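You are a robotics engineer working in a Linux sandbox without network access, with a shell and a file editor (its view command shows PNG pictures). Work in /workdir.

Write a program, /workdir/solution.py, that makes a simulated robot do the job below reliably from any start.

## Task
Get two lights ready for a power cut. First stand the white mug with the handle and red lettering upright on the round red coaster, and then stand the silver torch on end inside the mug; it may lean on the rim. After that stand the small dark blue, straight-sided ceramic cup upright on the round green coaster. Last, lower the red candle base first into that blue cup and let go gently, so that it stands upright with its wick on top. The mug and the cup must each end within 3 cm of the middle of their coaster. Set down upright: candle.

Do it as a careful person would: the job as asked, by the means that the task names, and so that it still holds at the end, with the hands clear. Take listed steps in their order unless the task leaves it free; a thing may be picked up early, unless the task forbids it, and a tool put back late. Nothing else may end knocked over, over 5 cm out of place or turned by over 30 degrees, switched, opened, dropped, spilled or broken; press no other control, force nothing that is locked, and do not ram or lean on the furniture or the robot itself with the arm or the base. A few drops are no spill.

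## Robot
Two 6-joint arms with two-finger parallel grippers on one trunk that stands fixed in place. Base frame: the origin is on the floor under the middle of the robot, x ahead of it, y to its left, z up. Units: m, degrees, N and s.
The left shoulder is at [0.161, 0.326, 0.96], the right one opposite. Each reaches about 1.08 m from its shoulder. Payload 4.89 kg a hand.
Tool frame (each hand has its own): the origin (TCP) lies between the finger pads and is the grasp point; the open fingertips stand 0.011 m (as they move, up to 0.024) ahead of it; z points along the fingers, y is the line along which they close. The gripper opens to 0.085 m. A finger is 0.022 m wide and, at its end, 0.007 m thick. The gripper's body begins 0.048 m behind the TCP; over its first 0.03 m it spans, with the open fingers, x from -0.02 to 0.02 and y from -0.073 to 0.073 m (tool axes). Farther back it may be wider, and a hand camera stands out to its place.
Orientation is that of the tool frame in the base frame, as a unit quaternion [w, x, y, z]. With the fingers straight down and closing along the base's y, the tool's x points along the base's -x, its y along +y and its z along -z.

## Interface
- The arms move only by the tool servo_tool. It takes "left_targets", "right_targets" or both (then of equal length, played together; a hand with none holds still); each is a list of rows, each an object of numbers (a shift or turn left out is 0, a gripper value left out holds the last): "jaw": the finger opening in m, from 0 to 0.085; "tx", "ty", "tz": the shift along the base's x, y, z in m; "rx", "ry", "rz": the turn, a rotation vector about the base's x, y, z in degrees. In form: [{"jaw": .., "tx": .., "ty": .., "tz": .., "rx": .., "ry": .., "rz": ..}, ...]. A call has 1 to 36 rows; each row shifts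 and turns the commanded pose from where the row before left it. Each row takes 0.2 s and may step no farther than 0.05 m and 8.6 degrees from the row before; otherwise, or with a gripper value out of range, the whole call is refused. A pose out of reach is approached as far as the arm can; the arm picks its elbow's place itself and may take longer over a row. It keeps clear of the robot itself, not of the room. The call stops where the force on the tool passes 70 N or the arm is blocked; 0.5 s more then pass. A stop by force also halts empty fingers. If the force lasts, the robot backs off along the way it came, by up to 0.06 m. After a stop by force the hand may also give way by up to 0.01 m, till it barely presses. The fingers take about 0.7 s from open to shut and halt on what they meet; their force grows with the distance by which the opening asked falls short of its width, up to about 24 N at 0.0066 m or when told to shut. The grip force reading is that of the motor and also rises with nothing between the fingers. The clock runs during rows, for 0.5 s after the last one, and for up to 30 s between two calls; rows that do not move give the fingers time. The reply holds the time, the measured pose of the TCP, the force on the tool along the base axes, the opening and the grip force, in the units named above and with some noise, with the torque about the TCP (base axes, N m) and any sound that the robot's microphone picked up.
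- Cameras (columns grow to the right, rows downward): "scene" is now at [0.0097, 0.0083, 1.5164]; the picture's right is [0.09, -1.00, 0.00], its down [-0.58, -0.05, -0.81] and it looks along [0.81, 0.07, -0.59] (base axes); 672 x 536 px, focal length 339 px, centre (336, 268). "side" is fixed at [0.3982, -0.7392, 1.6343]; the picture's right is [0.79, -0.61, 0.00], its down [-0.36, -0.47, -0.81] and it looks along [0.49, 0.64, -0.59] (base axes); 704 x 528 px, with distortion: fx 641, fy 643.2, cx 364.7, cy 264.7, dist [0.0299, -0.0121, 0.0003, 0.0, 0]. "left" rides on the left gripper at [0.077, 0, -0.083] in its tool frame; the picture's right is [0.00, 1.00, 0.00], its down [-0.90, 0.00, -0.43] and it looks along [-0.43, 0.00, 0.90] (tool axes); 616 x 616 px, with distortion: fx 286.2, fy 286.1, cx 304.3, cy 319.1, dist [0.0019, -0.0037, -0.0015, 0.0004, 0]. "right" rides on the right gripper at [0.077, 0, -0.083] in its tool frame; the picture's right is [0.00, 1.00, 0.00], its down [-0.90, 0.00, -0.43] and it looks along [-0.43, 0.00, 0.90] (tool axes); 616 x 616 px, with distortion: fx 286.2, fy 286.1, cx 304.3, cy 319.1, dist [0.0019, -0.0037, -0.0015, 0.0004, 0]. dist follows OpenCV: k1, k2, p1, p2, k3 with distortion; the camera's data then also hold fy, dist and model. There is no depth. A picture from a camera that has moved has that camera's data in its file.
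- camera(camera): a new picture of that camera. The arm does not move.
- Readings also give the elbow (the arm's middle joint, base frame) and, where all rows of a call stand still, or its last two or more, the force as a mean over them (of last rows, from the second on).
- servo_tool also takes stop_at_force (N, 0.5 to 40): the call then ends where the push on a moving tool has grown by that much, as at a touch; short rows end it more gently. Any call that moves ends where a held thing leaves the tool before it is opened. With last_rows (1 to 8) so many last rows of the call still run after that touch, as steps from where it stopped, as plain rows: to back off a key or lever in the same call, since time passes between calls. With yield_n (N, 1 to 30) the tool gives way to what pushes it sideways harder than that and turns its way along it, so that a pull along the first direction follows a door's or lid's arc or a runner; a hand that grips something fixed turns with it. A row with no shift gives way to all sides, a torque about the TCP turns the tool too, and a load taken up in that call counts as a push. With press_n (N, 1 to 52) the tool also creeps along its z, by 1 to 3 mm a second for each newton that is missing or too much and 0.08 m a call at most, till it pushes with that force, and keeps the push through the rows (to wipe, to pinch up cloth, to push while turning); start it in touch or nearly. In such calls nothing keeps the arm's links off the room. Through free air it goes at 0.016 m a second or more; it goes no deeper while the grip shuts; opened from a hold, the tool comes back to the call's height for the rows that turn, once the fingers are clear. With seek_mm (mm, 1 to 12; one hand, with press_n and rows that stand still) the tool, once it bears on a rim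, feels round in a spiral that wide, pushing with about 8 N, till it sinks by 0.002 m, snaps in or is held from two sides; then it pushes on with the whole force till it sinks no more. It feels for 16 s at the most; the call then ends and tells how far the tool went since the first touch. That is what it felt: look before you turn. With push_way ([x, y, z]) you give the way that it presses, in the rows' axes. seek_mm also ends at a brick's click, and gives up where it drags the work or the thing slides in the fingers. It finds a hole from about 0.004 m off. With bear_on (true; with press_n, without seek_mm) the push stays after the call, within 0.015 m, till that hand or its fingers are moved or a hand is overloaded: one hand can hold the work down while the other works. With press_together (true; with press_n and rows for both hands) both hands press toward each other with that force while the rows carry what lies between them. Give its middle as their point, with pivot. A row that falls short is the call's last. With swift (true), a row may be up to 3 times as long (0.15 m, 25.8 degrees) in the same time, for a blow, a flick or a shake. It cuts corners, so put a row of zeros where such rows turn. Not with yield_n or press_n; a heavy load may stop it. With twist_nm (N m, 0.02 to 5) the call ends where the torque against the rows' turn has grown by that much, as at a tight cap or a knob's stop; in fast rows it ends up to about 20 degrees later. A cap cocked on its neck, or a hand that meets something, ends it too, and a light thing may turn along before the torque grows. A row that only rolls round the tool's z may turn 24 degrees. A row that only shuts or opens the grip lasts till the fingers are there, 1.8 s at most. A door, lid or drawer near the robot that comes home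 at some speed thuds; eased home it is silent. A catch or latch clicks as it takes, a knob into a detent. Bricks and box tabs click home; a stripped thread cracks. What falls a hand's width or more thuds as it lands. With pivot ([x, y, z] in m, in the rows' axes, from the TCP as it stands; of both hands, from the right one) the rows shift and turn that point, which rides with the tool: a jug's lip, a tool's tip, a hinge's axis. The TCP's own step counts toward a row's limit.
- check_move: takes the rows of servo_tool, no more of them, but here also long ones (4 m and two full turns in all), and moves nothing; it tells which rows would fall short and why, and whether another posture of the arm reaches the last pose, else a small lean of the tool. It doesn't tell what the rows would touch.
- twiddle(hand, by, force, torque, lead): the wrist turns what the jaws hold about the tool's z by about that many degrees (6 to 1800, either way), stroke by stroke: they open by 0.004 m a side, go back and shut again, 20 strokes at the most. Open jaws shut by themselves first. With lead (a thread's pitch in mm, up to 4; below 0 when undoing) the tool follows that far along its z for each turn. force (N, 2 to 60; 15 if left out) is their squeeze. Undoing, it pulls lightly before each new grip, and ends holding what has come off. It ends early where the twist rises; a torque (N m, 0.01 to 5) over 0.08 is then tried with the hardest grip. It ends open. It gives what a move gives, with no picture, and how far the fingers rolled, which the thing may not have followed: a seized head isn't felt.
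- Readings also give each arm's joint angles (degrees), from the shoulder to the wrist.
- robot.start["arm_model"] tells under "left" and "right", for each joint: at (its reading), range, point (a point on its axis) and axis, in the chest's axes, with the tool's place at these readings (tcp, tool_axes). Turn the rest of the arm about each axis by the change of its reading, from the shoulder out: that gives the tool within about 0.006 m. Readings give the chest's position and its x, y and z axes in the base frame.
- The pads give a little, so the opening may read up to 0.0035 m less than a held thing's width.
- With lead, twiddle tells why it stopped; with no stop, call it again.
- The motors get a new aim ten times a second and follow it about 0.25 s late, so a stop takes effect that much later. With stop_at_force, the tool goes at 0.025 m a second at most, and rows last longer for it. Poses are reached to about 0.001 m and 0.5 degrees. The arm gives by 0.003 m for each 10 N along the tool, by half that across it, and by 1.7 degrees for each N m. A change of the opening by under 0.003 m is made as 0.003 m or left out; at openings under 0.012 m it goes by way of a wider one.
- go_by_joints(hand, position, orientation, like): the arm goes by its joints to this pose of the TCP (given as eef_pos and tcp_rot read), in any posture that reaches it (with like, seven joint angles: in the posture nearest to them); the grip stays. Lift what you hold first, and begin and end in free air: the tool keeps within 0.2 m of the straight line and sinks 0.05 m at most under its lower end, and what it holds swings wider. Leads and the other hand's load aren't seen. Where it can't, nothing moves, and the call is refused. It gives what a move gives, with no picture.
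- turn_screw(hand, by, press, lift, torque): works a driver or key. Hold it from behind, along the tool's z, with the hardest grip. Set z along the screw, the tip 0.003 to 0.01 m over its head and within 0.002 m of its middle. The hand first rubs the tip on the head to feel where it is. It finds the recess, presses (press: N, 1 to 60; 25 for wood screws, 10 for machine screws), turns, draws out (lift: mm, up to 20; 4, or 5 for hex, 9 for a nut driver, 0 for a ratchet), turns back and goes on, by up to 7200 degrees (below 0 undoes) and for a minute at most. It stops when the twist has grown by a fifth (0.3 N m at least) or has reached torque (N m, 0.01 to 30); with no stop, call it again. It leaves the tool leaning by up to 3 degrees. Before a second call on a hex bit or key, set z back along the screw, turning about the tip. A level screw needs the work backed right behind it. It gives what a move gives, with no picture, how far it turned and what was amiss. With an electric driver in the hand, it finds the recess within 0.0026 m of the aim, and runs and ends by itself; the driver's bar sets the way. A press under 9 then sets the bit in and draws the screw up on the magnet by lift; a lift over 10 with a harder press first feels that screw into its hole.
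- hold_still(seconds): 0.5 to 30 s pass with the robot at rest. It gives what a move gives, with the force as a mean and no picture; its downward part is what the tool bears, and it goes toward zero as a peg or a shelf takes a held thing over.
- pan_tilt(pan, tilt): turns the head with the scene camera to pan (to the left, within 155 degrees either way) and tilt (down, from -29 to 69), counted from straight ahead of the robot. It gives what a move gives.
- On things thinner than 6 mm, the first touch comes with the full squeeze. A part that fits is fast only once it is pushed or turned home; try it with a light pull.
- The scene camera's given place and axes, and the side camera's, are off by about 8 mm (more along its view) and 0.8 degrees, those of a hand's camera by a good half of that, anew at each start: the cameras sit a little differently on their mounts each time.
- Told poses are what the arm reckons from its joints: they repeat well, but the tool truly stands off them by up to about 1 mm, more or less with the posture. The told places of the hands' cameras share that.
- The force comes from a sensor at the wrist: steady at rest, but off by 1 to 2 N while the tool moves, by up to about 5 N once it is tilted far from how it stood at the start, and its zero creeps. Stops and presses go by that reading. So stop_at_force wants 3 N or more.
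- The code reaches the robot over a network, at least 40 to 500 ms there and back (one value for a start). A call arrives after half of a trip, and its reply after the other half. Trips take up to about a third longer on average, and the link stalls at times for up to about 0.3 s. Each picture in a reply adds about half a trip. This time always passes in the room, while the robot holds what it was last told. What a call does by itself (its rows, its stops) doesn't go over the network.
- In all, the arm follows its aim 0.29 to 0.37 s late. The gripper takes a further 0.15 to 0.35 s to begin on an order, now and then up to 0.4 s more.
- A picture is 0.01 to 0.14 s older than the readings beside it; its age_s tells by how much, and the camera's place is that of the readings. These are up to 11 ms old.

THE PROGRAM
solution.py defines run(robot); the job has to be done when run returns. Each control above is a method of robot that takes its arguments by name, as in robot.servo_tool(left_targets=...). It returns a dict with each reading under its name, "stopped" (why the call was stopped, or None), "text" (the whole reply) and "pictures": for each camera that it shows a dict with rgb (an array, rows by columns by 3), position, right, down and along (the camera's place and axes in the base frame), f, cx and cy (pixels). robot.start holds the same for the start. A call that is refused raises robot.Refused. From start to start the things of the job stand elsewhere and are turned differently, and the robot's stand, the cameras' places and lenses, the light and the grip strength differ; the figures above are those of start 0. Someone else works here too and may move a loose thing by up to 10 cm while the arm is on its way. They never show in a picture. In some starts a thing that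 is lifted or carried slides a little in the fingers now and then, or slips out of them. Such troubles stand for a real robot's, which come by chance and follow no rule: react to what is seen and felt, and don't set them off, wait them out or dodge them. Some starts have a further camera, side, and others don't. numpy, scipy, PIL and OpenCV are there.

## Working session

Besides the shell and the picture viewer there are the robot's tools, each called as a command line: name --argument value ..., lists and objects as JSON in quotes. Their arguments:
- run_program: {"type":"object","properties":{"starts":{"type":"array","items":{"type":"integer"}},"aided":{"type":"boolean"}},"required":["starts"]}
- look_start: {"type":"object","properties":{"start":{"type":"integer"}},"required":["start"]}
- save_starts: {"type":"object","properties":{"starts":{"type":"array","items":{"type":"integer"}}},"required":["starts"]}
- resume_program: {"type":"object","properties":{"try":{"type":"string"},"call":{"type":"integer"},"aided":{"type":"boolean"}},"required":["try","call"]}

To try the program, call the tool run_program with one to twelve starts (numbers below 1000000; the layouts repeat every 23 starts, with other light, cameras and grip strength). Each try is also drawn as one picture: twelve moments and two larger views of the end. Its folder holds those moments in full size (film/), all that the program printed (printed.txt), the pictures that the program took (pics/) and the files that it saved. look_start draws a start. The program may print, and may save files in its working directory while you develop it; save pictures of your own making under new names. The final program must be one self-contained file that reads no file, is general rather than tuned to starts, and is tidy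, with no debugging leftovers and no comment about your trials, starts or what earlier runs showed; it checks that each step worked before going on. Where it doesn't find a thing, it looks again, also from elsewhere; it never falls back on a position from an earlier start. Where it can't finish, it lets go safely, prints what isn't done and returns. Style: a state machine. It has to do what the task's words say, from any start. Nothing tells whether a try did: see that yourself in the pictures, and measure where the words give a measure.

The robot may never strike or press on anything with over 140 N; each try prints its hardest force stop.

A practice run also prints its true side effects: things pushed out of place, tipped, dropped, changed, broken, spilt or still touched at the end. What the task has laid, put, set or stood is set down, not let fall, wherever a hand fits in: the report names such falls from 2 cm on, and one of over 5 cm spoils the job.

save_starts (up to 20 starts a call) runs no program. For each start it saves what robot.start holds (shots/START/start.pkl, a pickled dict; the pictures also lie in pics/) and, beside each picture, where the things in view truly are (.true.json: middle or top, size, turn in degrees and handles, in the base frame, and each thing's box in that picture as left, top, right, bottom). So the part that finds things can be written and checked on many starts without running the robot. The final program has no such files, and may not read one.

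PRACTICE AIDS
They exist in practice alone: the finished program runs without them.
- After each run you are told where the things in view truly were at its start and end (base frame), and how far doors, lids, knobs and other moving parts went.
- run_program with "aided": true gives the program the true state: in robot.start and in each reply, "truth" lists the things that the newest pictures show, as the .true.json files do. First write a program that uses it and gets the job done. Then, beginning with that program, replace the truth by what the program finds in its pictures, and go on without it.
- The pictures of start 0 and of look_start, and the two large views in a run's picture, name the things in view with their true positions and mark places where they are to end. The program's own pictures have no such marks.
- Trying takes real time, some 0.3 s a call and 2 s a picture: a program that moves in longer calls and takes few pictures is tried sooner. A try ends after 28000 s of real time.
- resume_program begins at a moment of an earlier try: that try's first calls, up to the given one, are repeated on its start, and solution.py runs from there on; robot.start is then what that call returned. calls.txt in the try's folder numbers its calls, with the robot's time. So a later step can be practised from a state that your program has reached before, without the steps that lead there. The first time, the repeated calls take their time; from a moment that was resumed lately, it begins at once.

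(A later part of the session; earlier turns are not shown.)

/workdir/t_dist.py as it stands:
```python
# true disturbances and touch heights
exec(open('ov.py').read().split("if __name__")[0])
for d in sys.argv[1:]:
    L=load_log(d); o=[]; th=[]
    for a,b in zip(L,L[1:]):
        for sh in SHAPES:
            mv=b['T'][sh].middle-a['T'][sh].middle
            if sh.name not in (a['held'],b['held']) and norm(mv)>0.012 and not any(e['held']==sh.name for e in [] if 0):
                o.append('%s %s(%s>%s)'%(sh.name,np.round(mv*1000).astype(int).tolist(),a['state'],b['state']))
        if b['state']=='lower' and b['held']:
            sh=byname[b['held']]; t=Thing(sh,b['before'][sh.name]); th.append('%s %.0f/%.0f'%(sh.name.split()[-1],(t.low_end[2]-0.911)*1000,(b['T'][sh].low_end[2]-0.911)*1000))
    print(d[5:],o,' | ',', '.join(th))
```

run_program --starts '[52,53,54,55,56,57,58,59,60,61,62,64]' --aided true

```text
start 52: the program ran to its end; ended at 281 s after 106 calls; force stops 0; side effects: none; picture: runs/012_start52/film.png
truly, at the start (base frame, m): lettered mug middle [0.448, 0.894, 0.998], turned -73.0 degrees; coaster middle [0.757, 0.679, 0.913], turned 50.0 degrees; torch middle [0.653, 0.516, 0.932], turned 91.0 degrees; white mug top [0.443, 0.912, 0.955], turned -73.0 degrees; ramekin middle [0.95, 0.658, 0.933], turned -154.0 degrees; coaster middle [0.858, 0.402, 0.913], turned -127.0 degrees; pillar candle middle [0.872, 0.548, 0.955], turned 120.0 degrees; ramekin top [0.95, 0.658, 0.914], turned -154.0 degrees; coffee machine power key middle [0.436, 0.987, 1.207], slid to -0.0 (shut 0.0, open 0.003); coffee machine espresso key middle [0.436, 0.987, 1.178], slid to -0.0 (shut 0.0, open 0.003); coffee strength dial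 middle [0.469, 0.938, 1.17], turned to 90.0 degrees (shut 0.0, open 180.0); coffee machine rinse key middle [0.516, 0.908, 1.207], slid to -0.0 (shut 0.0, open 0.003); steam knob middle [0.529, 0.878, 1.15], turned to 0.0 degrees (shut 0.0, open 90.0); fridge door middle [-0.094, 1.076, 1.373], turned to 0.0 degrees (shut 0.0, open 110.0)
truly, at the end (base frame, m): lettered mug middle [0.755, 0.663, 0.965], turned -93.0 degrees; coaster middle [0.757, 0.679, 0.913], turned 50.0 degrees; torch middle [0.753, 0.682, 1.005], turned 21.0 degrees; white mug top [0.756, 0.682, 0.922], turned -93.0 degrees; ramekin middle [0.858, 0.403, 0.938], turned -156.0 degrees; coaster middle [0.858, 0.402, 0.913], turned -127.0 degrees; pillar candle middle [0.858, 0.402, 0.965], turned 110.0 degrees; ramekin top [0.858, 0.403, 0.92], turned -156.0 degrees
truly, parts that move: coffee machine power key slides from 0 (shut) to 3 (open) mm: -0 at the start, -0 to -0 on the way, -0 at the end; coffee machine espresso key slides from 0 (shut) to 3 (open) mm: -0 at the start, -0 to -0 on the way, -0 at the end; coffee strength dial turns from 0 (shut) to 180 (open) degrees: 90 at the start, 90 to 90 on the way, 90 at the end; coffee machine rinse key slides from 0 (shut) to 3 (open) mm: -0 at the start, -0 to -0 on the way, -0 at the end; steam knob turns from 0 (shut) to 90 (open) degrees: 0 at the start, 0 to 0 on the way, 0 at the end; fridge door turns from 0 (shut) to 110 (open) degrees: 0 at the start, 0 to 0 on the way, 0 at the end; bean hopper lid turns from 0 (shut) to 88 (open) degrees: -0 at the start, -0 to -0 on the way, -0 at the end; coffee machine long coffee key slides from 0 (shut) to 3 (open) mm: -0 at the start, -0 to -0 on the way, -0 at the end

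start 53: the program ran to its end; ended at 309 s after 114 calls; force stops 0; side effects: none; picture: runs/012_start53/film.png
truly, at the start (base frame, m): lettered mug middle [0.799, 0.315, 0.998], turned -118.0 degrees; coaster middle [0.859, -0.102, 0.913], turned -77.0 degrees; torch middle [0.642, -0.095, 0.932], turned -171.0 degrees; white mug top [0.808, 0.332, 0.955], turned -118.0 degrees; ramekin middle [0.955, -0.326, 0.933], turned -160.0 degrees; coaster middle [0.816, -0.251, 0.913], turned 88.0 degrees; pillar candle middle [0.718, -0.294, 0.955], turned 109.0 degrees; ramekin top [0.955, -0.326, 0.914], turned -160.0 degrees; steam knob middle [0.845, 0.247, 1.15], turned to 0.0 degrees (shut 0.0, open 90.0); coffee machine rinse key middle [0.857, 0.277, 1.207], slid to -0.0 (shut 0.0, open 0.003); coffee strength dial middle [0.845, 0.332, 1.17], turned to 90.0 degrees (shut 0.0, open 180.0); cocoa sachet middle [0.683, 0.054, 0.912], turned -90.0 degrees; coffee machine espresso key middle [0.857, 0.39, 1.178], slid to -0.0 (shut 0.0, open 0.003); coffee machine power key middle [0.857, 0.39, 1.207], slid to -0.0 (shut 0.0, open 0.003); cocoa sachet middle [0.767, 0.069, 0.917], turned -115.0 degrees; cocoa sachet middle [0.799, 0.102, 0.912], turned -82.0 degrees
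truly, at the end (base frame, m): lettered mug middle [0.843, -0.105, 0.965], turned -173.0 degrees; coaster middle [0.859, -0.102, 0.913], turned -77.0 degrees; torch middle [0.858, -0.102, 1.005], turned -42.0 degrees; white mug top [0.861, -0.103, 0.922], turned -173.0 degrees; ramekin middle [0.817, -0.253, 0.938], turned -148.0 degrees; coaster middle [0.816, -0.251, 0.913], turned 88.0 degrees; pillar candle middle [0.818, -0.253, 0.965], turned 109.0 degrees; ramekin top [0.817, -0.253, 0.92], turned -148.0 degrees; fridge door middle [0.545, 0.828, 1.373], turned to 0.0 degrees (shut 0.0, open 110.0); sink window middle [1.081, -0.391, 1.498], turned to 11.5 degrees (shut 0.0, open 12.0)
truly, parts that move: steam knob turns from 0 (shut) to 90 (open) degrees: 0 at the start, 0 to 0 on the way, 0 at the end; coffee machine rinse key slides from 0 (shut) to 3 (open) mm: -0 at the start, -0 to -0 on the way, -0 at the end; coffee strength dial turns from 0 (shut) to 180 (open) degrees: 90 at the start, 90 to 90 on the way, 90 at the end; coffee machine espresso key slides from 0 (shut) to 3 (open) mm: -0 at the start, -0 to -0 on the way, -0 at the end; coffee machine power key slides from 0 (shut) to 3 (open) mm: -0 at the start, -0 to -0 on the way, -0 at the end; fridge door turns from 0 (shut) to 110 (open) degrees: 0 at the start, 0 to 0 on the way, 0 at the end; coffee machine long coffee key slides from 0 (shut) to 3 (open) mm: -0 at the start, -0 to -0 on the way, -0 at the end; sink window turns from 0 (shut) to 12 (open) degrees: 11.5 at the start, 11.5 to 11.5 on the way, 11.5 at the end

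start 54: the program ran to its end; ended at 317 s after 117 calls; force stops 0; side effects: none; picture: runs/012_start54/film.png
truly, at the start (base frame, m): lettered mug middle [0.899, 0.315, 0.998], turned -118.0 degrees; coaster middle [0.995, -0.102, 0.913], turned 125.0 degrees; torch middle [0.794, -0.122, 0.932], turned 124.0 degrees; white mug top [0.908, 0.332, 0.955], turned -118.0 degrees; ramekin middle [1.003, -0.268, 0.933], turned 72.0 degrees; coaster middle [0.869, -0.295, 0.913], turned -64.0 degrees; pillar candle middle [0.696, -0.354, 0.955], turned -99.0 degrees; ramekin top [1.003, -0.268, 0.914], turned 72.0 degrees; fridge door middle [0.645, 0.828, 1.373], turned to 0.0 degrees (shut 0.0, open 110.0)
truly, at the end (base frame, m): lettered mug middle [0.976, -0.109, 0.965], turned -160.0 degrees; coaster middle [0.995, -0.102, 0.913], turned 125.0 degrees; torch middle [0.989, -0.102, 1.005], turned 0.0 degrees; white mug top [0.993, -0.102, 0.922], turned -160.0 degrees; ramekin middle [0.87, -0.295, 0.938], turned 69.0 degrees; coaster middle [0.869, -0.295, 0.913], turned -64.0 degrees; pillar candle middle [0.869, -0.294, 0.965], turned -85.0 degrees; ramekin top [0.87, -0.295, 0.92], turned 69.0 degrees; fridge door middle [0.645, 0.828, 1.373], turned to 0.0 degrees (shut 0.0, open 110.0); sink window middle [1.181, -0.391, 1.498], turned to 11.5 degrees (shut 0.0, open 12.0)
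truly, parts that move: fridge door turns from 0 (shut) to 110 (open) degrees: 0 at the start, 0 to 0 on the way, 0 at the end; steam knob turns from 0 (shut) to 90 (open) degrees: 0 at the start, 0 to 0 on the way, 0 at the end; coffee machine rinse key slides from 0 (shut) to 3 (open) mm: -0 at the start, -0 to -0 on the way, -0 at the end; coffee strength dial turns from 0 (shut) to 180 (open) degrees: 90 at the start, 90 to 90 on the way, 90 at the end; coffee machine power key slides from 0 (shut) to 3 (open) mm: -0 at the start, -0 to -0 on the way, -0 at the end; coffee machine espresso key slides from 0 (shut) to 3 (open) mm: -0 at the start, -0 to -0 on the way, -0 at the end; bean hopper lid turns from 0 (shut) to 88 (open) degrees: -0 at the start, -0 to -0 on the way, -0 at the end; coffee machine long coffee key slides from 0 (shut) to 3 (open) mm: -0 at the start, -0 to -0 on the way, -0 at the end

start 55: the program ran to its end; ended at 271 s after 106 calls; force stops 0; side effects: none; picture: runs/012_start55/film.png
truly, at the start (base frame, m): lettered mug middle [0.799, 0.216, 0.998], turned -118.0 degrees; coaster middle [0.993, -0.185, 0.913], turned 77.0 degrees; torch middle [0.663, -0.248, 0.932], turned -150.0 degrees; white mug top [0.808, 0.232, 0.955], turned -118.0 degrees; ramekin middle [1.042, -0.421, 0.933], turned 147.0 degrees; coaster middle [0.827, -0.384, 0.913], turned -7.0 degrees; pillar candle middle [0.679, -0.358, 0.955], turned 31.0 degrees; ramekin top [1.042, -0.421, 0.914], turned 147.0 degrees; fridge door middle [0.544, 0.728, 1.373], turned to 0.0 degrees (shut 0.0, open 110.0); cocoa sachet middle [0.683, -0.046, 0.912], turned -90.0 degrees
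truly, at the end (base frame, m): lettered mug middle [0.98, -0.195, 0.965], turned -145.0 degrees; coaster middle [0.993, -0.185, 0.913], turned 77.0 degrees; torch middle [0.991, -0.185, 1.005], turned 13.0 degrees; white mug top [0.995, -0.184, 0.922], turned -145.0 degrees; ramekin middle [0.828, -0.385, 0.938], turned 162.0 degrees; coaster middle [0.827, -0.384, 0.913], turned -7.0 degrees; pillar candle middle [0.828, -0.385, 0.965], turned 31.0 degrees; ramekin top [0.828, -0.385, 0.92], turned 162.0 degrees; fridge door middle [0.544, 0.728, 1.373], turned to 0.0 degrees (shut 0.0, open 110.0); tall beaker middle [1.115, -0.291, 1.039], turned -90.0 degrees; sink window middle [1.081, -0.49, 1.498], turned to 11.5 degrees (shut 0.0, open 12.0); tall beaker middle [1.115, -0.291, 0.985], turned -90.0 degrees; coffee spoon middle [1.102, -0.161, 0.978], turned 64.0 degrees; coffee spoon middle [1.148, -0.187, 0.978], turned -116.0 degrees; sink window handle middle [1.044, 0.041, 1.382], turned to 0.0 degrees (shut 0.0, open 180.0)
truly, parts that move: fridge door turns from 0 (shut) to 110 (open) degrees: 0 at the start, 0 to 0 on the way, 0 at the end; steam knob turns from 0 (shut) to 90 (open) degrees: 0 at the start, 0 to 0 on the way, 0 at the end; coffee machine rinse key slides from 0 (shut) to 3 (open) mm: -0 at the start, -0 to -0 on the way, -0 at the end; coffee strength dial turns from 0 (shut) to 180 (open) degrees: 90 at the start, 90 to 90 on the way, 90 at the end; coffee machine power key slides from 0 (shut) to 3 (open) mm: -0 at the start, -0 to -0 on the way, -0 at the end; coffee machine espresso key slides from 0 (shut) to 3 (open) mm: -0 at the start, -0 to -0 on the way, -0 at the end; coffee machine long coffee key slides from 0 (shut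) to 3 (open) mm: -0 at the start, -0 to -0 on the way, -0 at the end; sink window turns from 0 (shut) to 12 (open) degrees: 11.5 at the start, 11.5 to 11.5 on the way, 11.5 at the end

start 56: the program ran to its end; ended at 288 s after 107 calls; force stops 0; side effects: none; picture: runs/012_start56/film.png
truly, at the start (base frame, m): lettered mug middle [0.799, 0.316, 0.998], turned -118.0 degrees; coaster middle [0.93, -0.134, 0.913], turned 146.0 degrees; torch middle [0.637, -0.211, 0.932], turned 18.0 degrees; white mug top [0.808, 0.332, 0.955], turned -118.0 degrees; ramekin middle [1.071, -0.322, 0.933], turned -47.0 degrees; coaster middle [0.807, -0.291, 0.913], turned -166.0 degrees; pillar candle middle [0.695, -0.343, 0.955], turned -29.0 degrees; ramekin top [1.071, -0.322, 0.914], turned -47.0 degrees; fridge door middle [0.544, 0.828, 1.373], turned to 0.0 degrees (shut 0.0, open 110.0)
truly, at the end (base frame, m): lettered mug middle [0.914, -0.14, 0.965], turned -159.0 degrees; coaster middle [0.93, -0.134, 0.913], turned 146.0 degrees; torch middle [0.926, -0.134, 1.005], turned -15.0 degrees; white mug top [0.932, -0.134, 0.922], turned -159.0 degrees; ramekin middle [0.809, -0.291, 0.938], turned -55.0 degrees; coaster middle [0.807, -0.291, 0.913], turned -166.0 degrees; pillar candle middle [0.81, -0.291, 0.965], turned -19.0 degrees; ramekin top [0.809, -0.291, 0.92], turned -55.0 degrees; fridge door middle [0.544, 0.828, 1.373], turned to 0.0 degrees (shut 0.0, open 110.0); tall beaker middle [1.115, -0.191, 1.039], turned -90.0 degrees; sink window middle [1.081, -0.39, 1.498], turned to 11.5 degrees (shut 0.0, open 12.0); tall beaker middle [1.115, -0.191, 0.985], turned -90.0 degrees; coffee spoon middle [1.102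, -0.061, 0.978], turned 64.0 degrees; tap spout middle [0.96, -0.672, 1.203], turned to 0.0 degrees (shut -15.0, open 80.0)
truly, parts that move: fridge door turns from 0 (shut) to 110 (open) degrees: 0 at the start, 0 to 0 on the way, 0 at the end; steam knob turns from 0 (shut) to 90 (open) degrees: 0 at the start, 0 to 0 on the way, 0 at the end; coffee machine rinse key slides from 0 (shut) to 3 (open) mm: -0 at the start, -0 to -0 on the way, -0 at the end; coffee strength dial turns from 0 (shut) to 180 (open) degrees: 90 at the start, 90 to 90 on the way, 90 at the end; coffee machine power key slides from 0 (shut) to 3 (open) mm: -0 at the start, -0 to -0 on the way, -0 at the end; coffee machine espresso key slides from 0 (shut) to 3 (open) mm: -0 at the start, -0 to -0 on the way, -0 at the end; coffee machine long coffee key slides from 0 (shut) to 3 (open) mm: -0 at the start, -0 to -0 on the way, -0 at the end; sink window turns from 0 (shut) to 12 (open) degrees: 11.5 at the start, 11.5 to 11.5 on the way, 11.5 at the end

start 57: the program ran to its end; ended at 277 s after 105 calls; force stops 0; side effects: none; picture: runs/012_start57/film.png
truly, at the start (base frame, m): lettered mug middle [0.799, 0.615, 0.998], turned -118.0 degrees; coaster middle [0.894, 0.204, 0.913], turned -99.0 degrees; torch middle [0.671, 0.165, 0.932], turned 37.0 degrees; white mug top [0.808, 0.632, 0.955], turned -118.0 degrees; ramekin middle [1.02, -0.021, 0.933], turned -142.0 degrees; coaster middle [0.841, 0.06, 0.913], turned -170.0 degrees; pillar candle middle [0.63, 0.041, 0.955], turned 135.0 degrees; ramekin top [1.02, -0.021, 0.914], turned -142.0 degrees; cocoa sachet middle [0.683, 0.354, 0.912], turned -90.0 degrees
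truly, at the end (base frame, m): lettered mug middle [0.881, 0.193, 0.965], turned -144.0 degrees; coaster middle [0.894, 0.204, 0.913], turned -99.0 degrees; torch middle [0.893, 0.205, 1.005], turned -20.0 degrees; white mug top [0.896, 0.204, 0.922], turned -144.0 degrees; ramekin middle [0.84, 0.06, 0.938], turned -113.0 degrees; coaster middle [0.841, 0.06, 0.913], turned -170.0 degrees; pillar candle middle [0.84, 0.058, 0.965], turned 135.0 degrees; ramekin top [0.84, 0.06, 0.92], turned -113.0 degrees; sink window handle middle [1.044, 0.441, 1.382], turned to 0.0 degrees (shut 0.0, open 180.0); steam knob middle [0.845, 0.547, 1.15], turned to 0.0 degrees (shut 0.0, open 90.0); cocoa sachet middle [0.767, 0.369, 0.917], turned -115.0 degrees; cocoa sachet middle [0.683, 0.354, 0.912], turned -90.0 degrees; coffee machine rinse key middle [0.857, 0.577, 1.207], slid to -0.0 (shut 0.0, open 0.003)
truly, parts that move: steam knob turns from 0 (shut) to 90 (open) degrees: 0 at the start, 0 to 0 on the way, 0 at the end; coffee machine rinse key slides from 0 (shut) to 3 (open) mm: -0 at the start, -0 to -0 on the way, -0 at the end; coffee strength dial turns from 0 (shut) to 180 (open) degrees: 90 at the start, 90 to 90 on the way, 90 at the end; coffee machine power key slides from 0 (shut) to 3 (open) mm: -0 at the start, -0 to -0 on the way, -0 at the end; bean hopper lid turns from 0 (shut) to 88 (open) degrees: -0 at the start, -0 to -0 on the way, -0 at the end; coffee machine espresso key slides from 0 (shut) to 3 (open) mm: -0 at the start, -0 to -0 on the way, -0 at the end; coffee machine long coffee key slides from 0 (shut) to 3 (open) mm: -0 at the start, -0 to -0 on the way, -0 at the end; sink window handle turns from 0 (shut) to 180 (open) degrees: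 0 at the start, 0 to 0 on the way, 0 at the end

start 58: the program ran to its end; ended at 289 s after 97 calls; force stops 0; side effects: none; picture: runs/012_start58/film.png
truly, at the start (base frame, m): lettered mug middle [0.799, 0.216, 0.998], turned -118.0 degrees; coaster middle [0.864, -0.197, 0.913], turned 107.0 degrees; torch middle [0.757, -0.203, 0.932], turned -96.0 degrees; white mug top [0.808, 0.232, 0.955], turned -118.0 degrees; ramekin middle [0.96, -0.379, 0.933], turned 4.0 degrees; coaster middle [0.781, -0.37, 0.913], turned 29.0 degrees; pillar candle middle [0.65, -0.332, 0.955], turned -116.0 degrees; ramekin top [0.96, -0.379, 0.914], turned 4.0 degrees; fridge door middle [0.544, 0.728, 1.373], turned to 0.0 degrees (shut 0.0, open 110.0)
truly, at the end (base frame, m): lettered mug middle [0.85, -0.208, 0.965], turned -140.0 degrees; coaster middle [0.864, -0.197, 0.913], turned 107.0 degrees; torch middle [0.86, -0.195, 1.005], turned 0.0 degrees; white mug top [0.864, -0.196, 0.922], turned -140.0 degrees; ramekin middle [0.782, -0.37, 0.938], turned 4.0 degrees; coaster middle [0.781, -0.37, 0.913], turned 29.0 degrees; pillar candle middle [0.783, -0.371, 0.965], turned -126.0 degrees; ramekin top [0.782, -0.37, 0.92], turned 4.0 degrees; fridge door middle [0.544, 0.728, 1.373], turned to 0.0 degrees (shut 0.0, open 110.0); sink window middle [1.081, -0.49, 1.498], turned to 11.5 degrees (shut 0.0, open 12.0)
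truly, parts that move: fridge door turns from 0 (shut) to 110 (open) degrees: 0 at the start, 0 to 0 on the way, 0 at the end; steam knob turns from 0 (shut) to 90 (open) degrees: 0 at the start, 0 to 0 on the way, 0 at the end; coffee machine rinse key slides from 0 (shut) to 3 (open) mm: -0 at the start, -0 to -0 on the way, -0 at the end; coffee strength dial turns from 0 (shut) to 180 (open) degrees: 90 at the start, 90 to 90 on the way, 90 at the end; coffee machine power key slides from 0 (shut) to 3 (open) mm: -0 at the start, -0 to -0 on the way, -0 at the end; coffee machine espresso key slides from 0 (shut) to 3 (open) mm: -0 at the start, -0 to -0 on the way, -0 at the end; coffee machine long coffee key slides from 0 (shut) to 3 (open) mm: -0 at the start, -0 to -0 on the way, -0 at the end; sink window turns from 0 (shut) to 12 (open) degrees: 11.5 at the start, 11.5 to 11.5 on the way, 11.5 at the end

start 59: the program ran to its end; ended at 320 s after 108 calls; force stops 0; side effects: none; picture: runs/012_start59/film.png
truly, at the start (base frame, m): lettered mug middle [0.849, 0.265, 0.998], turned -118.0 degrees; coaster middle [0.953, -0.144, 0.913], turned 53.0 degrees; torch middle [0.691, -0.224, 0.932], turned 45.0 degrees; white mug top [0.858, 0.282, 0.955], turned -118.0 degrees; ramekin middle [1.007, -0.36, 0.933], turned -132.0 degrees; coaster middle [0.888, -0.358, 0.913], turned 89.0 degrees; pillar candle middle [0.733, -0.394, 0.955], turned -6.0 degrees; ramekin top [1.007, -0.36, 0.914], turned -132.0 degrees; fridge door middle [0.595, 0.778, 1.373], turned to 0.0 degrees (shut 0.0, open 110.0)
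truly, at the end (base frame, m): lettered mug middle [0.934, -0.147, 0.965], turned -164.0 degrees; coaster middle [0.953, -0.144, 0.913], turned 53.0 degrees; torch middle [0.95, -0.147, 1.005], turned 1.0 degrees; white mug top [0.952, -0.142, 0.922], turned -164.0 degrees; ramekin middle [0.888, -0.357, 0.938], turned -134.0 degrees; coaster middle [0.888, -0.358, 0.913], turned 89.0 degrees; pillar candle middle [0.888, -0.357, 0.965], turned 5.0 degrees; ramekin top [0.888, -0.357, 0.92], turned -134.0 degrees; fridge door middle [0.595, 0.778, 1.373], turned to 0.0 degrees (shut 0.0, open 110.0); sink window middle [1.131, -0.441, 1.498], turned to 11.5 degrees (shut 0.0, open 12.0); tall beaker middle [1.165, -0.241, 1.039], turned -90.0 degrees
truly, parts that move: fridge door turns from 0 (shut) to 110 (open) degrees: 0 at the start, 0 to 0 on the way, 0 at the end; steam knob turns from 0 (shut) to 90 (open) degrees: 0 at the start, 0 to 0 on the way, 0 at the end; coffee machine rinse key slides from 0 (shut) to 3 (open) mm: -0 at the start, -0 to -0 on the way, -0 at the end; coffee strength dial turns from 0 (shut) to 180 (open) degrees: 90 at the start, 90 to 90 on the way, 90 at the end; coffee machine power key slides from 0 (shut) to 3 (open) mm: -0 at the start, -0 to -0 on the way, -0 at the end; coffee machine espresso key slides from 0 (shut) to 3 (open) mm: -0 at the start, -0 to -0 on the way, -0 at the end; coffee machine long coffee key slides from 0 (shut) to 3 (open) mm: -0 at the start, -0 to -0 on the way, -0 at the end; tap spout turns from -15 (shut) to 80 (open) degrees: 0 at the start, 0 to 0 on the way, 0 at the end

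start 60: the program ran to its end; ended at 334 s after 121 calls; force stops 0; side effects: none; picture: runs/012_start60/film.png
truly, at the start (base frame, m): lettered mug middle [0.849, 0.366, 0.998], turned -118.0 degrees; coaster middle [1.015, -0.013, 0.913], turned 111.0 degrees; torch middle [0.799, -0.046, 0.932], turned -55.0 degrees; white mug top [0.858, 0.382, 0.955], turned -118.0 degrees; ramekin middle [1.025, -0.246, 0.933], turned 121.0 degrees; coaster middle [0.663, -0.167, 0.913], turned 9.0 degrees; pillar candle middle [0.65, -0.26, 0.955], turned 4.0 degrees; ramekin top [1.025, -0.246, 0.914], turned 121.0 degrees; fridge door middle [0.594, 0.878, 1.373], turned to 0.0 degrees (shut 0.0, open 110.0)
truly, at the end (base frame, m): lettered mug middle [1.002, -0.026, 0.965], turned -141.0 degrees; coaster middle [1.015, -0.013, 0.913], turned 111.0 degrees; torch middle [1.019, -0.013, 1.005], turned 31.0 degrees; white mug top [1.016, -0.014, 0.922], turned -141.0 degrees; ramekin middle [0.663, -0.169, 0.938], turned 131.0 degrees; coaster middle [0.663, -0.167, 0.913], turned 9.0 degrees; pillar candle middle [0.661, -0.169, 0.965], turned 134.0 degrees; ramekin top [0.663, -0.169, 0.92], turned 131.0 degrees; fridge door middle [0.594, 0.878, 1.373], turned to 0.0 degrees (shut 0.0, open 110.0); cocoa sachet middle [0.733, 0.104, 0.912], turned -90.0 degrees; steam knob middle [0.895, 0.297, 1.15], turned to 0.0 degrees (shut 0.0, open 90.0); cocoa sachet middle [0.817, 0.119, 0.917], turned -115.0 degrees; coffee machine rinse key middle [0.906, 0.327, 1.207], slid to -0.0 (shut 0.0, open 0.003)
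truly, parts that move: fridge door turns from 0 (shut) to 110 (open) degrees: 0 at the start, 0 to 0 on the way, 0 at the end; steam knob turns from 0 (shut) to 90 (open) degrees: 0 at the start, 0 to 0 on the way, 0 at the end; coffee machine rinse key slides from 0 (shut) to 3 (open) mm: -0 at the start, -0 to -0 on the way, -0 at the end; coffee strength dial turns from 0 (shut) to 180 (open) degrees: 90 at the start, 90 to 90 on the way, 90 at the end; coffee machine power key slides from 0 (shut) to 3 (open) mm: -0 at the start, -0 to -0 on the way, -0 at the end; coffee machine espresso key slides from 0 (shut) to 3 (open) mm: -0 at the start, -0 to -0 on the way, -0 at the end; coffee machine long coffee key slides from 0 (shut) to 3 (open) mm: -0 at the start, -0 to -0 on the way, -0 at the end; bean hopper lid turns from 0 (shut) to 88 (open) degrees: -0 at the start, -0 to -0 on the way, -0 at the end

start 61: the program ran to its end; ended at 273 s after 99 calls; force stops 0; side effects: none; picture: runs/012_start61/film.png
truly, at the start (base frame, m): lettered mug middle [0.799, 0.215, 0.998], turned -118.0 degrees; coaster middle [0.853, -0.175, 0.913], turned -102.0 degrees; torch middle [0.697, -0.155, 0.932], turned -14.0 degrees; white mug top [0.808, 0.232, 0.955], turned -118.0 degrees; ramekin middle [0.949, -0.368, 0.933], turned 112.0 degrees; coaster middle [0.828, -0.429, 0.913], turned 171.0 degrees; pillar candle middle [0.699, -0.386, 0.955], turned -88.0 degrees; ramekin top [0.949, -0.368, 0.914], turned 112.0 degrees; fridge door middle [0.545, 0.728, 1.373], turned to 0.0 degrees (shut 0.0, open 110.0)
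truly, at the end (base frame, m): lettered mug middle [0.841, -0.188, 0.965], turned -140.0 degrees; coaster middle [0.853, -0.175, 0.913], turned -102.0 degrees; torch middle [0.849, -0.177, 1.004], turned 19.0 degrees; white mug top [0.855, -0.176, 0.922], turned -140.0 degrees; ramekin middle [0.83, -0.426, 0.938], turned 72.0 degrees; coaster middle [0.828, -0.429, 0.913], turned 171.0 degrees; pillar candle middle [0.83, -0.426, 0.965], turned -88.0 degrees; ramekin top [0.83, -0.426, 0.92], turned 72.0 degrees; fridge door middle [0.545, 0.728, 1.373], turned to 0.0 degrees (shut 0.0, open 110.0); sink window middle [1.081, -0.491, 1.498], turned to 11.5 degrees (shut 0.0, open 12.0)
truly, parts that move: fridge door turns from 0 (shut) to 110 (open) degrees: 0 at the start, 0 to 0 on the way, 0 at the end; steam knob turns from 0 (shut) to 90 (open) degrees: 0 at the start, 0 to 0 on the way, 0 at the end; coffee machine rinse key slides from 0 (shut) to 3 (open) mm: -0 at the start, -0 to -0 on the way, -0 at the end; coffee strength dial turns from 0 (shut) to 180 (open) degrees: 90 at the start, 90 to 90 on the way, 90 at the end; coffee machine power key slides from 0 (shut) to 3 (open) mm: -0 at the start, -0 to -0 on the way, -0 at the end; coffee machine espresso key slides from 0 (shut) to 3 (open) mm: -0 at the start, -0 to -0 on the way, -0 at the end; coffee machine long coffee key slides from 0 (shut) to 3 (open) mm: -0 at the start, -0 to -0 on the way, -0 at the end; sink window handle turns from 0 (shut) to 180 (open) degrees: 0 at the start, 0 to 0 on the way, 0 at the end

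start 62: the program ran to its end; ended at 301 s after 107 calls; force stops 0; side effects: none; picture: runs/012_start62/film.png
truly, at the start (base frame, m): lettered mug middle [0.824, -0.377, 0.998], turned -163.0 degrees; coaster middle [0.697, -0.684, 0.913], turned -174.0 degrees; torch middle [0.439, -0.598, 0.932], turned -49.0 degrees; white mug top [0.842, -0.372, 0.955], turned -163.0 degrees; ramekin middle [0.604, -0.851, 0.933], turned 75.0 degrees; coaster middle [0.42, -0.745, 0.913], turned -35.0 degrees; pillar candle middle [0.252, -0.723, 0.955], turned 138.0 degrees; ramekin top [0.604, -0.851, 0.914], turned 75.0 degrees; cocoa sachet middle [0.556, -0.48, 0.912], turned -135.0 degrees; cocoa sachet middle [0.626, -0.529, 0.917], turned -160.0 degrees; cocoa sachet middle [0.673, -0.528, 0.912], turned -127.0 degrees; steam knob middle [0.808, -0.458, 1.15], turned to 0.0 degrees (shut 0.0, open 90.0)
truly, at the end (base frame, m): lettered mug middle [0.677, -0.687, 0.965], turned -171.0 degrees; coaster middle [0.697, -0.684, 0.913], turned -174.0 degrees; torch middle [0.693, -0.683, 1.005], turned -40.0 degrees; white mug top [0.695, -0.684, 0.922], turned -171.0 degrees; ramekin middle [0.42, -0.745, 0.938], turned 65.0 degrees; coaster middle [0.42, -0.745, 0.913], turned -35.0 degrees; pillar candle middle [0.42, -0.744, 0.965], turned -72.0 degrees; ramekin top [0.42, -0.745, 0.92], turned 65.0 degrees; cocoa sachet middle [0.626, -0.529, 0.917], turned -160.0 degrees; tall beaker middle [0.689, -0.959, 1.039], turned -135.0 degrees; cocoa sachet middle [0.556, -0.48, 0.912], turned -135.0 degrees; steam knob middle [0.808, -0.458, 1.15], turned to 0.0 degrees (shut 0.0, open 90.0); cocoa sachet middle [0.673, -0.528, 0.912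], turned -127.0 degrees; sink window handle middle [0.873, -0.673, 1.382], turned to 0.0 degrees (shut 0.0, open 180.0); coffee spoon middle [0.772, -0.858, 0.978], turned 19.0 degrees; tall beaker middle [0.689, -0.959, 0.985], turned -135.0 degrees
truly, parts that move: steam knob turns from 0 (shut) to 90 (open) degrees: 0 at the start, 0 to 0 on the way, 0 at the end; coffee machine rinse key slides from 0 (shut) to 3 (open) mm: -0 at the start, -0 to -0 on the way, -0 at the end; coffee strength dial turns from 0 (shut) to 180 (open) degrees: 90 at the start, 90 to 90 on the way, 90 at the end; coffee machine power key slides from 0 (shut) to 3 (open) mm: -0 at the start, -0 to -0 on the way, -0 at the end; coffee machine espresso key slides from 0 (shut) to 3 (open) mm: -0 at the start, -0 to -0 on the way, -0 at the end; coffee machine long coffee key slides from 0 (shut) to 3 (open) mm: -0 at the start, -0 to -0 on the way, -0 at the end; bean hopper lid turns from 0 (shut) to 88 (open) degrees: -0 at the start, -0 to -0 on the way, -0 at the end; sink window handle turns from 0 (shut) to 180 (open) degrees: 0 at the start, 0 to 0 on the way, 0 at the end

start 64: the program ran to its end; ended at 300 s after 122 calls; force stops 0; side effects: none; picture: runs/012_start64/film.png
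truly, at the start (base frame, m): lettered mug middle [0.899, 0.215, 0.998], turned -118.0 degrees; coaster middle [0.908, -0.227, 0.913], turned 179.0 degrees; torch middle [0.756, -0.208, 0.932], turned 3.0 degrees; white mug top [0.908, 0.232, 0.955], turned -118.0 degrees; ramekin middle [1.087, -0.345, 0.933], turned 67.0 degrees; coaster middle [0.888, -0.401, 0.913], turned -131.0 degrees; pillar candle middle [0.741, -0.349, 0.955], turned -79.0 degrees; ramekin top [1.087, -0.345, 0.914], turned 67.0 degrees; fridge door middle [0.645, 0.728, 1.373], turned to 0.0 degrees (shut 0.0, open 110.0)
truly, at the end (base frame, m): lettered mug middle [0.894, -0.238, 0.965], turned -148.0 degrees; coaster middle [0.908, -0.227, 0.913], turned 179.0 degrees; torch middle [0.906, -0.225, 1.004], turned -30.0 degrees; white mug top [0.91, -0.228, 0.922], turned -148.0 degrees; ramekin middle [0.887, -0.402, 0.938], turned 80.0 degrees; coaster middle [0.888, -0.401, 0.913], turned -131.0 degrees; pillar candle middle [0.886, -0.403, 0.965], turned -79.0 degrees; ramekin top [0.887, -0.402, 0.92], turned 80.0 degrees; fridge door middle [0.645, 0.728, 1.373], turned to 0.0 degrees (shut 0.0, open 110.0)
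truly, parts that move: fridge door turns from 0 (shut) to 110 (open) degrees: 0 at the start, 0 to 0 on the way, 0 at the end; steam knob turns from 0 (shut) to 90 (open) degrees: 0 at the start, 0 to 0 on the way, 0 at the end; coffee strength dial turns from 0 (shut) to 180 (open) degrees: 90 at the start, 90 to 90 on the way, 90 at the end; coffee machine rinse key slides from 0 (shut) to 3 (open) mm: -0 at the start, -0 to -0 on the way, -0 at the end; coffee machine power key slides from 0 (shut) to 3 (open) mm: -0 at the start, -0 to -0 on the way, -0 at the end; coffee machine espresso key slides from 0 (shut) to 3 (open) mm: -0 at the start, -0 to -0 on the way, -0 at the end; coffee machine long coffee key slides from 0 (shut) to 3 (open) mm: -0 at the start, -0 to -0 on the way, -0 at the end; tap spout turns from -15 (shut) to 80 (open) degrees: 0 at the start, 0 to 0 on the way, 0 at the end
```

```bash
cd /workdir; cp -r parts parts_ctx5a; for d in runs/012_*; do echo "$d: $(cat $d/printed.txt | tr '\n' ' ' | cut -c1-150) $(grep -E '^[A-Z_]+$' $d/log.txt | sed 's/CLOSE_IN/ci/;s/CHOOSE//;s/APPROACH/| A/;s/GRASP/g/;s/LIFT/l/;s/CARRY/c/;s/LOWER/lo/;s/LET_GO/lg/;s/RETREAT/r/' | tr '\n' ' ' | tr -s ' ')"; done; python t_dist.py runs/012_* 2>&1 | cut -c1-220 | head -50
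```

```text
runs/012_start52:  SURVEY SEARCH SEARCH | A ci ci ci g l c c c lo lg r | A ci ci ci g l c c lo lg r | A ci ci ci g l c c lo lg r | A ci ci ci g l c c lo lg r INSPECT 
runs/012_start53:  SURVEY SEARCH | A ci ci ci g l c c lo lg r | A ci ci ci g l c c lo lg r | A ci ci r | A ci ci ci g l c c lo lg r | A ci ci ci g l c c lo lg r INSPECT 
runs/012_start54:  SURVEY SEARCH SEARCH SEARCH | A ci ci ci g l c c c lo lg r | A ci ci ci g l c c c lo lg r | A ci ci ci g l c c lo lg r | A ci ci ci g l c c lo lg r INSPECT 
runs/012_start55:  SURVEY SEARCH | A ci ci ci g l c c c lo lg r | A ci ci r | A ci ci ci g l c c lo lg r | A ci ci ci g l c c lo lg r | A ci ci ci g l c c lo lg r INSPECT 
runs/012_start56:  SURVEY SEARCH SEARCH | A ci ci ci g l c c c lo lg r | A ci ci ci g l c c lo lg r | A ci ci ci g l c c lo lg r | A ci ci ci g l c c lo lg r INSPECT 
runs/012_start57:  SURVEY SEARCH SEARCH SEARCH SEARCH | A ci ci ci g l c c lo lg r | A ci ci ci g l c c lo lg r | A ci ci ci g l c c lo lg r | A ci ci ci g l c c lo lg r INSPECT 
runs/012_start58:  SURVEY | A ci ci ci g l c c lo lg r | A ci ci ci g l c c c lo lg r | A ci ci ci g l c c lo lg r | A ci ci ci g l c c lo lg r INSPECT 
runs/012_start59:  SURVEY SEARCH SEARCH SEARCH SEARCH | A ci ci ci g l c c lo lg r | A ci ci ci g l c c lo lg r | A ci ci ci g l c c lo lg r | A ci ci ci g l c c lo lg r INSPECT 
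runs/012_start60:  SURVEY SEARCH SEARCH SEARCH SEARCH SEARCH SEARCH | A ci ci ci g l c c lo lg r | A ci ci ci g l c c lo lg r | A ci ci ci g l c c lo lg r | A ci ci ci g l c c lo lg r INSPECT 
runs/012_start61:  SURVEY SEARCH | A ci ci ci g l c c lo lg r | A ci ci ci g l c c lo lg r | A ci ci ci g l c c lo lg r | A ci ci ci g l c c lo lg r INSPECT 
runs/012_start62:  SURVEY SEARCH SEARCH SEARCH SEARCH SEARCH | A ci r | A ci ci ci g l c c lo lg r | A ci ci ci g l c c lo lg r | A ci ci ci g l c c lo lg r | A ci ci ci g l c c lo lg r INSPECT 
runs/012_start64:  SURVEY SEARCH SEARCH SEARCH | A ci ci ci g l c c c lo lg r | A ci ci ci r | A ci r | A ci ci ci g l c c lo lg r | A ci ci ci g l c c lo lg r | A ci ci ci g l c c lo lg r INSPECT 
012_start52 []  |  
012_start53 ['blue cup [65, 9, 0](close_in>close_in)']  |  
012_start54 []  |  
012_start55 ['torch [20, 49, 0](close_in>close_in)']  |  
012_start56 []  |  
012_start57 []  |  
012_start58 []  |  
012_start59 []  |  
012_start60 []  |  
012_start61 []  |  
012_start62 []  |  
012_start64 []  |  
```

```bash
cd /workdir && python an.py runs/012_* | cut -c1-200 | grep -v "stale" | head -90
```

```text
#### runs/012_start52 33 pics; cpu 49
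  kitchen err [[-5.0, -0.0], [-1.0, 0.0]]
#### runs/012_start53 34 pics; cpu 45
  #10 right3 survey: white mug 7mm 0deg yaw 2 0.84/1.00
  #60 left13 retreat: torch 11mm 0deg 0.67/0.60
  #106 right18 carry: torch 11mm 1deg 0.70/0.30
  #112 right19 retreat: torch 10mm 1deg 0.59/0.40
  #114 right20 inspect: torch 10mm 1deg 0.64/0.76
  kitchen err [[-0.0, 2.0], [3.0, 2.0]]
#### runs/012_start54 35 pics; cpu 50
  #13 left3 search: torch 6mm 3deg 0.72/1.00
  #73 right11 retreat: torch 8mm 11deg 0.49/0.61
  #76 right12 close_in: torch 8mm 11deg 0.67/0.35
  #117 right24 inspect: torch 7mm 11deg 0.67/0.62
  kitchen err [[-2.0, 6.0], [-1.0, 7.0]]
#### runs/012_start55 35 pics; cpu 55
  kitchen err [[-3.0, 4.0], [0.0, 4.0]]
#### runs/012_start56 33 pics; cpu 53
  #63 right11 retreat: torch 6mm 4deg 0.86/0.51
  #107 right24 inspect: torch 7mm 4deg 0.60/0.69
  kitchen err [[3.0, 2.0], [2.0, 2.0]]
#### runs/012_start57 34 pics; cpu 40
  kitchen err [[-5.0, -1.0], [-1.0, -1.0]]
#### runs/012_start58 31 pics; cpu 43
  kitchen err [[-1.0, -19.0], [0.0, -19.0]]
#### runs/012_start59 34 pics; cpu 49
  #6 right2 survey: blue cup 8mm 0deg 0.89/1.00; candle 7mm 0deg 0.97/0.47; green coaster 7mm 0deg 1.00/1.00
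  #8 right3 survey: white mug 7mm 0deg yaw 2 0.89/1.00
  #10 right4 search: blue cup 7mm 0deg 0.93/1.00; green coaster 7mm 0deg 1.04/1.00; red coaster 7mm 0deg 0.92/1.00
  #12 right5 search: blue cup 6mm 0deg 0.91/1.00
  #14 right6 search: red coaster 7mm 0deg 0.84/1.00; white mug 6mm 0deg yaw 2 0.98/0.88
  #16 right7 search: blue cup 7mm 0deg 0.90/1.00; red coaster 6mm 0deg 0.92/1.00
  kitchen err [[-3.0, 8.0], [-1.0, 8.0]]
#### runs/012_start60 36 pics; cpu 42
  kitchen err [[-3.0, 0.0], [4.0, 1.0]]
#### runs/012_start61 31 pics; cpu 48
  #42 right13 close_in: torch 6mm 1deg 0.66/1.00
  #55 right16 retreat: torch 11mm 8deg 0.75/0.61
  #99 right29 inspect: torch 11mm 7deg 0.52/0.65
  kitchen err [[2.0, 4.0], [4.0, 4.0]]
#### runs/012_start62 36 pics; cpu 50
  #10 right4 search: torch 10mm 2deg 0.70/1.00
  #12 right5 search: torch 10mm 2deg 0.56/1.00
  #14 right6 search: torch 10mm 2deg 0.73/1.00
  #18 right8 search: white mug 2mm 0deg yaw 149 0.97/1.00
  #64 right21 retreat: torch 1mm 7deg 0.74/0.53
  #107 right34 inspect: torch 1mm 6deg 0.67/0.63
  kitchen err [[-1.0, 2.0], [-2.0, 2.0]]
#### runs/012_start64 39 pics; cpu 55
  #10 right4 search: torch 11mm 2deg 0.71/1.00
  #45 right15 close_in: torch 10mm 1deg 0.59/1.00
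  #48 right16 close_in: torch 10mm 1deg 0.48/1.00
  #50 right17 retreat: torch 8mm 1deg 0.63/1.00
  kitchen err [[-1.0, 1.0], [-1.0, 1.0]]
```

```bash
cd /workdir && for s in 60 62 57 59 54; do echo == $s; grep -v '#.* t[0-9]' runs/012_start$s/log.txt | awk '/APPROACH/{exit} /look/{print}' | cut -c1-230; done; echo; grep -v '#.* t[0-9]' runs/012_start64/log.txt | sed -n '/#3[0-9] look/,/#7[0-9] look/p' | cut -c1-200
```

```text
== 60
   #6 look right2 blue cup FOUND; red coaster FOUND; torch FOUND lean 86 | bluc 0.92/1.00 redc 0.88/1.00 tort 0.86/1.00
   #10 look left2 white mug FOUND; white mug UNSURE | whim 0.69/1.00
   #13 look left3  | whim 0.83/1.00
   #17 look right3  | bluc 0.89/1.00 redc 0.84/1.00 tort 0.63/0.38
   #19 look right4  | redc 0.94/1.00 whim 0.99/0.96 tort 0.77/0.77
   #21 look right5 green coaster FOUND; green coaster UNSURE | bluc 0.93/1.00 grec 1.05/0.59 redc 0.86/1.00 tort 0.79/1.00
   #25 look left4 green coaster UNSURE | whim 0.92/1.00
   #27 look left5 candle FOUND | bluc 0.89/1.00 canc 0.86/1.00 grec 0.90/1.00 redc 0.77/1.00 tort 0.82/1.00
== 62
   #6 look right2 blue cup FOUND; green coaster FOUND; red coaster FOUND | bluc 0.93/1.00 grec 0.92/1.00 redc 0.94/1.00
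   #8 look right3  | redc 0.93/1.00
   #10 look right4 candle FOUND; torch FOUND lean 86; torch UNSURE | bluc 0.95/1.00 canc 0.93/1.00 grec 1.04/1.00 redc 0.90/1.00 tort 0.70/1.00
   #12 look right5 torch UNSURE | canc 0.90/1.00 grec 0.99/1.00 redc 0.92/1.00 tort 0.56/1.00
   #14 look right6  | bluc 0.93/1.00 canc 0.85/0.83 grec 0.94/1.00 redc 0.94/1.00 tort 0.73/1.00
   #16 look right7 torch moved [2.0, 4.0, 0.0] turned 2 | bluc 0.93/1.00 canc 0.86/1.00 grec 0.95/1.00 redc 0.93/1.00 tort 0.82/1.00
   #18 look right8 white mug FOUND | redc 0.97/0.26 whim 0.97/1.00
== 57
   #6 look left2 blue cup FOUND; green coaster FOUND; red coaster FOUND; torch FOUND lean 86 | bluc 0.92/1.00 grec 1.02/1.00 redc 0.96/1.00 tort 0.86/0.69
   #8 look left3 white mug FOUND; white mug UNSURE | whim 0.79/1.00
   #10 look left4 white mug UNSURE | whim 0.50/1.00
   #12 look left5  | whim 0.84/1.00
   #14 look left6  | grec 1.04/1.00 redc 0.93/1.00 whim 0.99/0.90 tort 0.82/0.70
   #16 look left7 candle FOUND; candle UNSURE | bluc 0.92/1.00 canc 0.93/0.54 grec 1.03/1.00 redc 0.95/1.00 tort 0.78/1.00
== 59
   #6 look right2 blue cup FOUND; candle FOUND; candle UNSURE; green coaster FOUND; red coaster FOUND | bluc 0.89/1.00 canc 0.97/0.47 grec 1.00/1.00 redc 0.93/1.00
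   #8 look right3 candle UNSURE; white mug FOUND | whim 0.89/1.00
   #10 look right4  | bluc 0.93/1.00 canc 0.86/1.00 grec 1.04/1.00 redc 0.92/1.00
   #12 look right5  | bluc 0.91/1.00 grec 0.98/0.94 redc 0.95/1.00
   #14 look right6  | redc 0.84/1.00 whim 0.98/0.88
   #16 look right7 torch FOUND lean 86 | bluc 0.90/1.00 canc 0.81/0.26 grec 1.02/1.00 redc 0.92/1.00 tort 0.83/0.84
== 54
   #6 look right2 blue cup FOUND; green coaster FOUND; red coaster FOUND; torch FOUND lean 86; torch UNSURE | bluc 0.92/1.00 grec 0.89/1.00 redc 0.95/1.00 tort 0.75/0.91
   #11 look left2 torch UNSURE | 
   #13 look left3 candle FOUND; torch moved [-4.0, 1.0, 0.0] turned 0 | bluc 0.93/1.00 canc 0.84/1.00 grec 0.98/1.00 redc 0.91/1.00 tort 0.72/1.00
   #16 look right3  | bluc 0.90/1.00 redc 0.96/1.00
   #18 look right4 white mug FOUND | redc 0.94/1.00 whim 1.00/0.86 tort 0.90/0.64

   #31 look right11 white mug(held) moved [2.0, 3.0, -2.0] turned 2 | redc 0.94/0.44 whim 0.86/0.97
CARRY
   #33 look right12  | redc 0.96/0.53 whim 0.88/1.00
LOWER
LET_GO
RETREAT
   #39 look right13  | bluc 0.84/0.78 grec 0.91/0.47 whim 0.90/1.00
CHOOSE
APPROACH
   plan torch right -> white mug cost 2.87 tilt 38/56 head 3/-40
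CLOSE_IN
   #42 look right14 torch moved [-3.0, -0.0, 0.0] turned 1 | canc 0.86/1.00 grec 0.92/0.49 whim 0.63/0.85 tort 0.60/1.00
CLOSE_IN
   #45 look right15 torch moved [-5.0, -0.0, 0.0] turned 0 | canc 0.90/0.60 grec 0.98/0.61 whim 0.63/0.79 tort 0.59/1.00
CLOSE_IN
   #48 look right16 torch UNSURE | canc 0.94/0.26 grec 0.92/0.73 whim 0.66/0.53 tort 0.48/1.00
RETREAT
   #50 look right17  | canc 0.86/1.00 grec 0.98/0.49 whim 0.56/0.85 tort 0.63/1.00
CHOOSE
APPROACH
   plan torch right -> white mug cost 1.92 tilt 6/80 head -177/-30
CLOSE_IN
   #53 look right18 torch moved [4.0, 0.0, 0.0] turned 1 | canc 0.94/0.48 grec 1.00/1.00 whim 0.93/0.76 tort 0.92/1.00
RETREAT
CHOOSE
APPROACH
   plan torch left -> white mug cost 3.11 tilt 22/72 head 3/-40
CLOSE_IN
   #59 look left2  | canc 0.92/0.68 grec 1.04/0.72 tort 0.93/1.00
CLOSE_IN
   #62 look left3  | canc 0.95/0.33 grec 1.06/0.26 tort 1.00/1.00
CLOSE_IN
   #65 look left4  | tort 0.92/1.00
GRASP
LIFT
CARRY
   #68 look left5  | canc 0.95/0.29
CARRY
   #72 look left6  | grec 1.03/0.37
```

```bash
cd /workdir && python ov.py runs/012_start64 right4 right14 right15 right16 right17 runs/012_start62 right4 right5 right8 runs/012_start58 right2 -c3 -s0.7
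```

```text
(no output)
```

View /workdir/view/a.png

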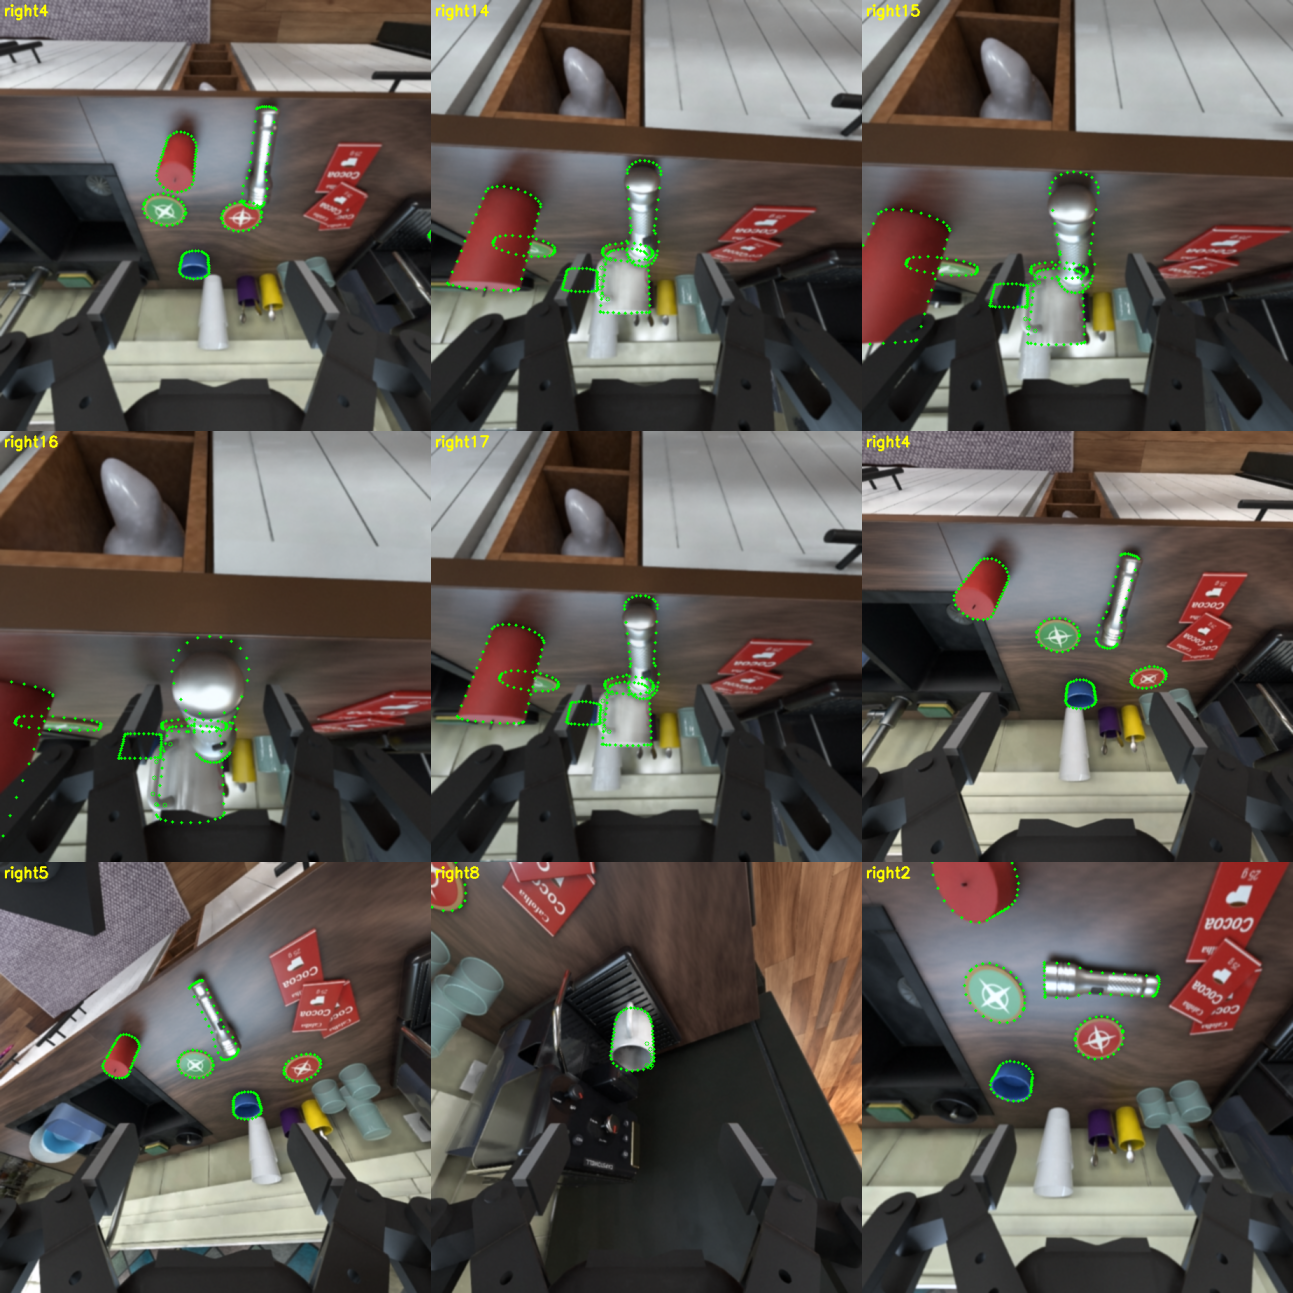

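```bash
cd /workdir && python ov.py runs/012_start54 left2 runs/012_start62 right3 runs/012_start60 left2 runs/012_start57 left3 left4 runs/012_start58 right3 -c3 -s0.7 -t
```

```text
(no output)
```

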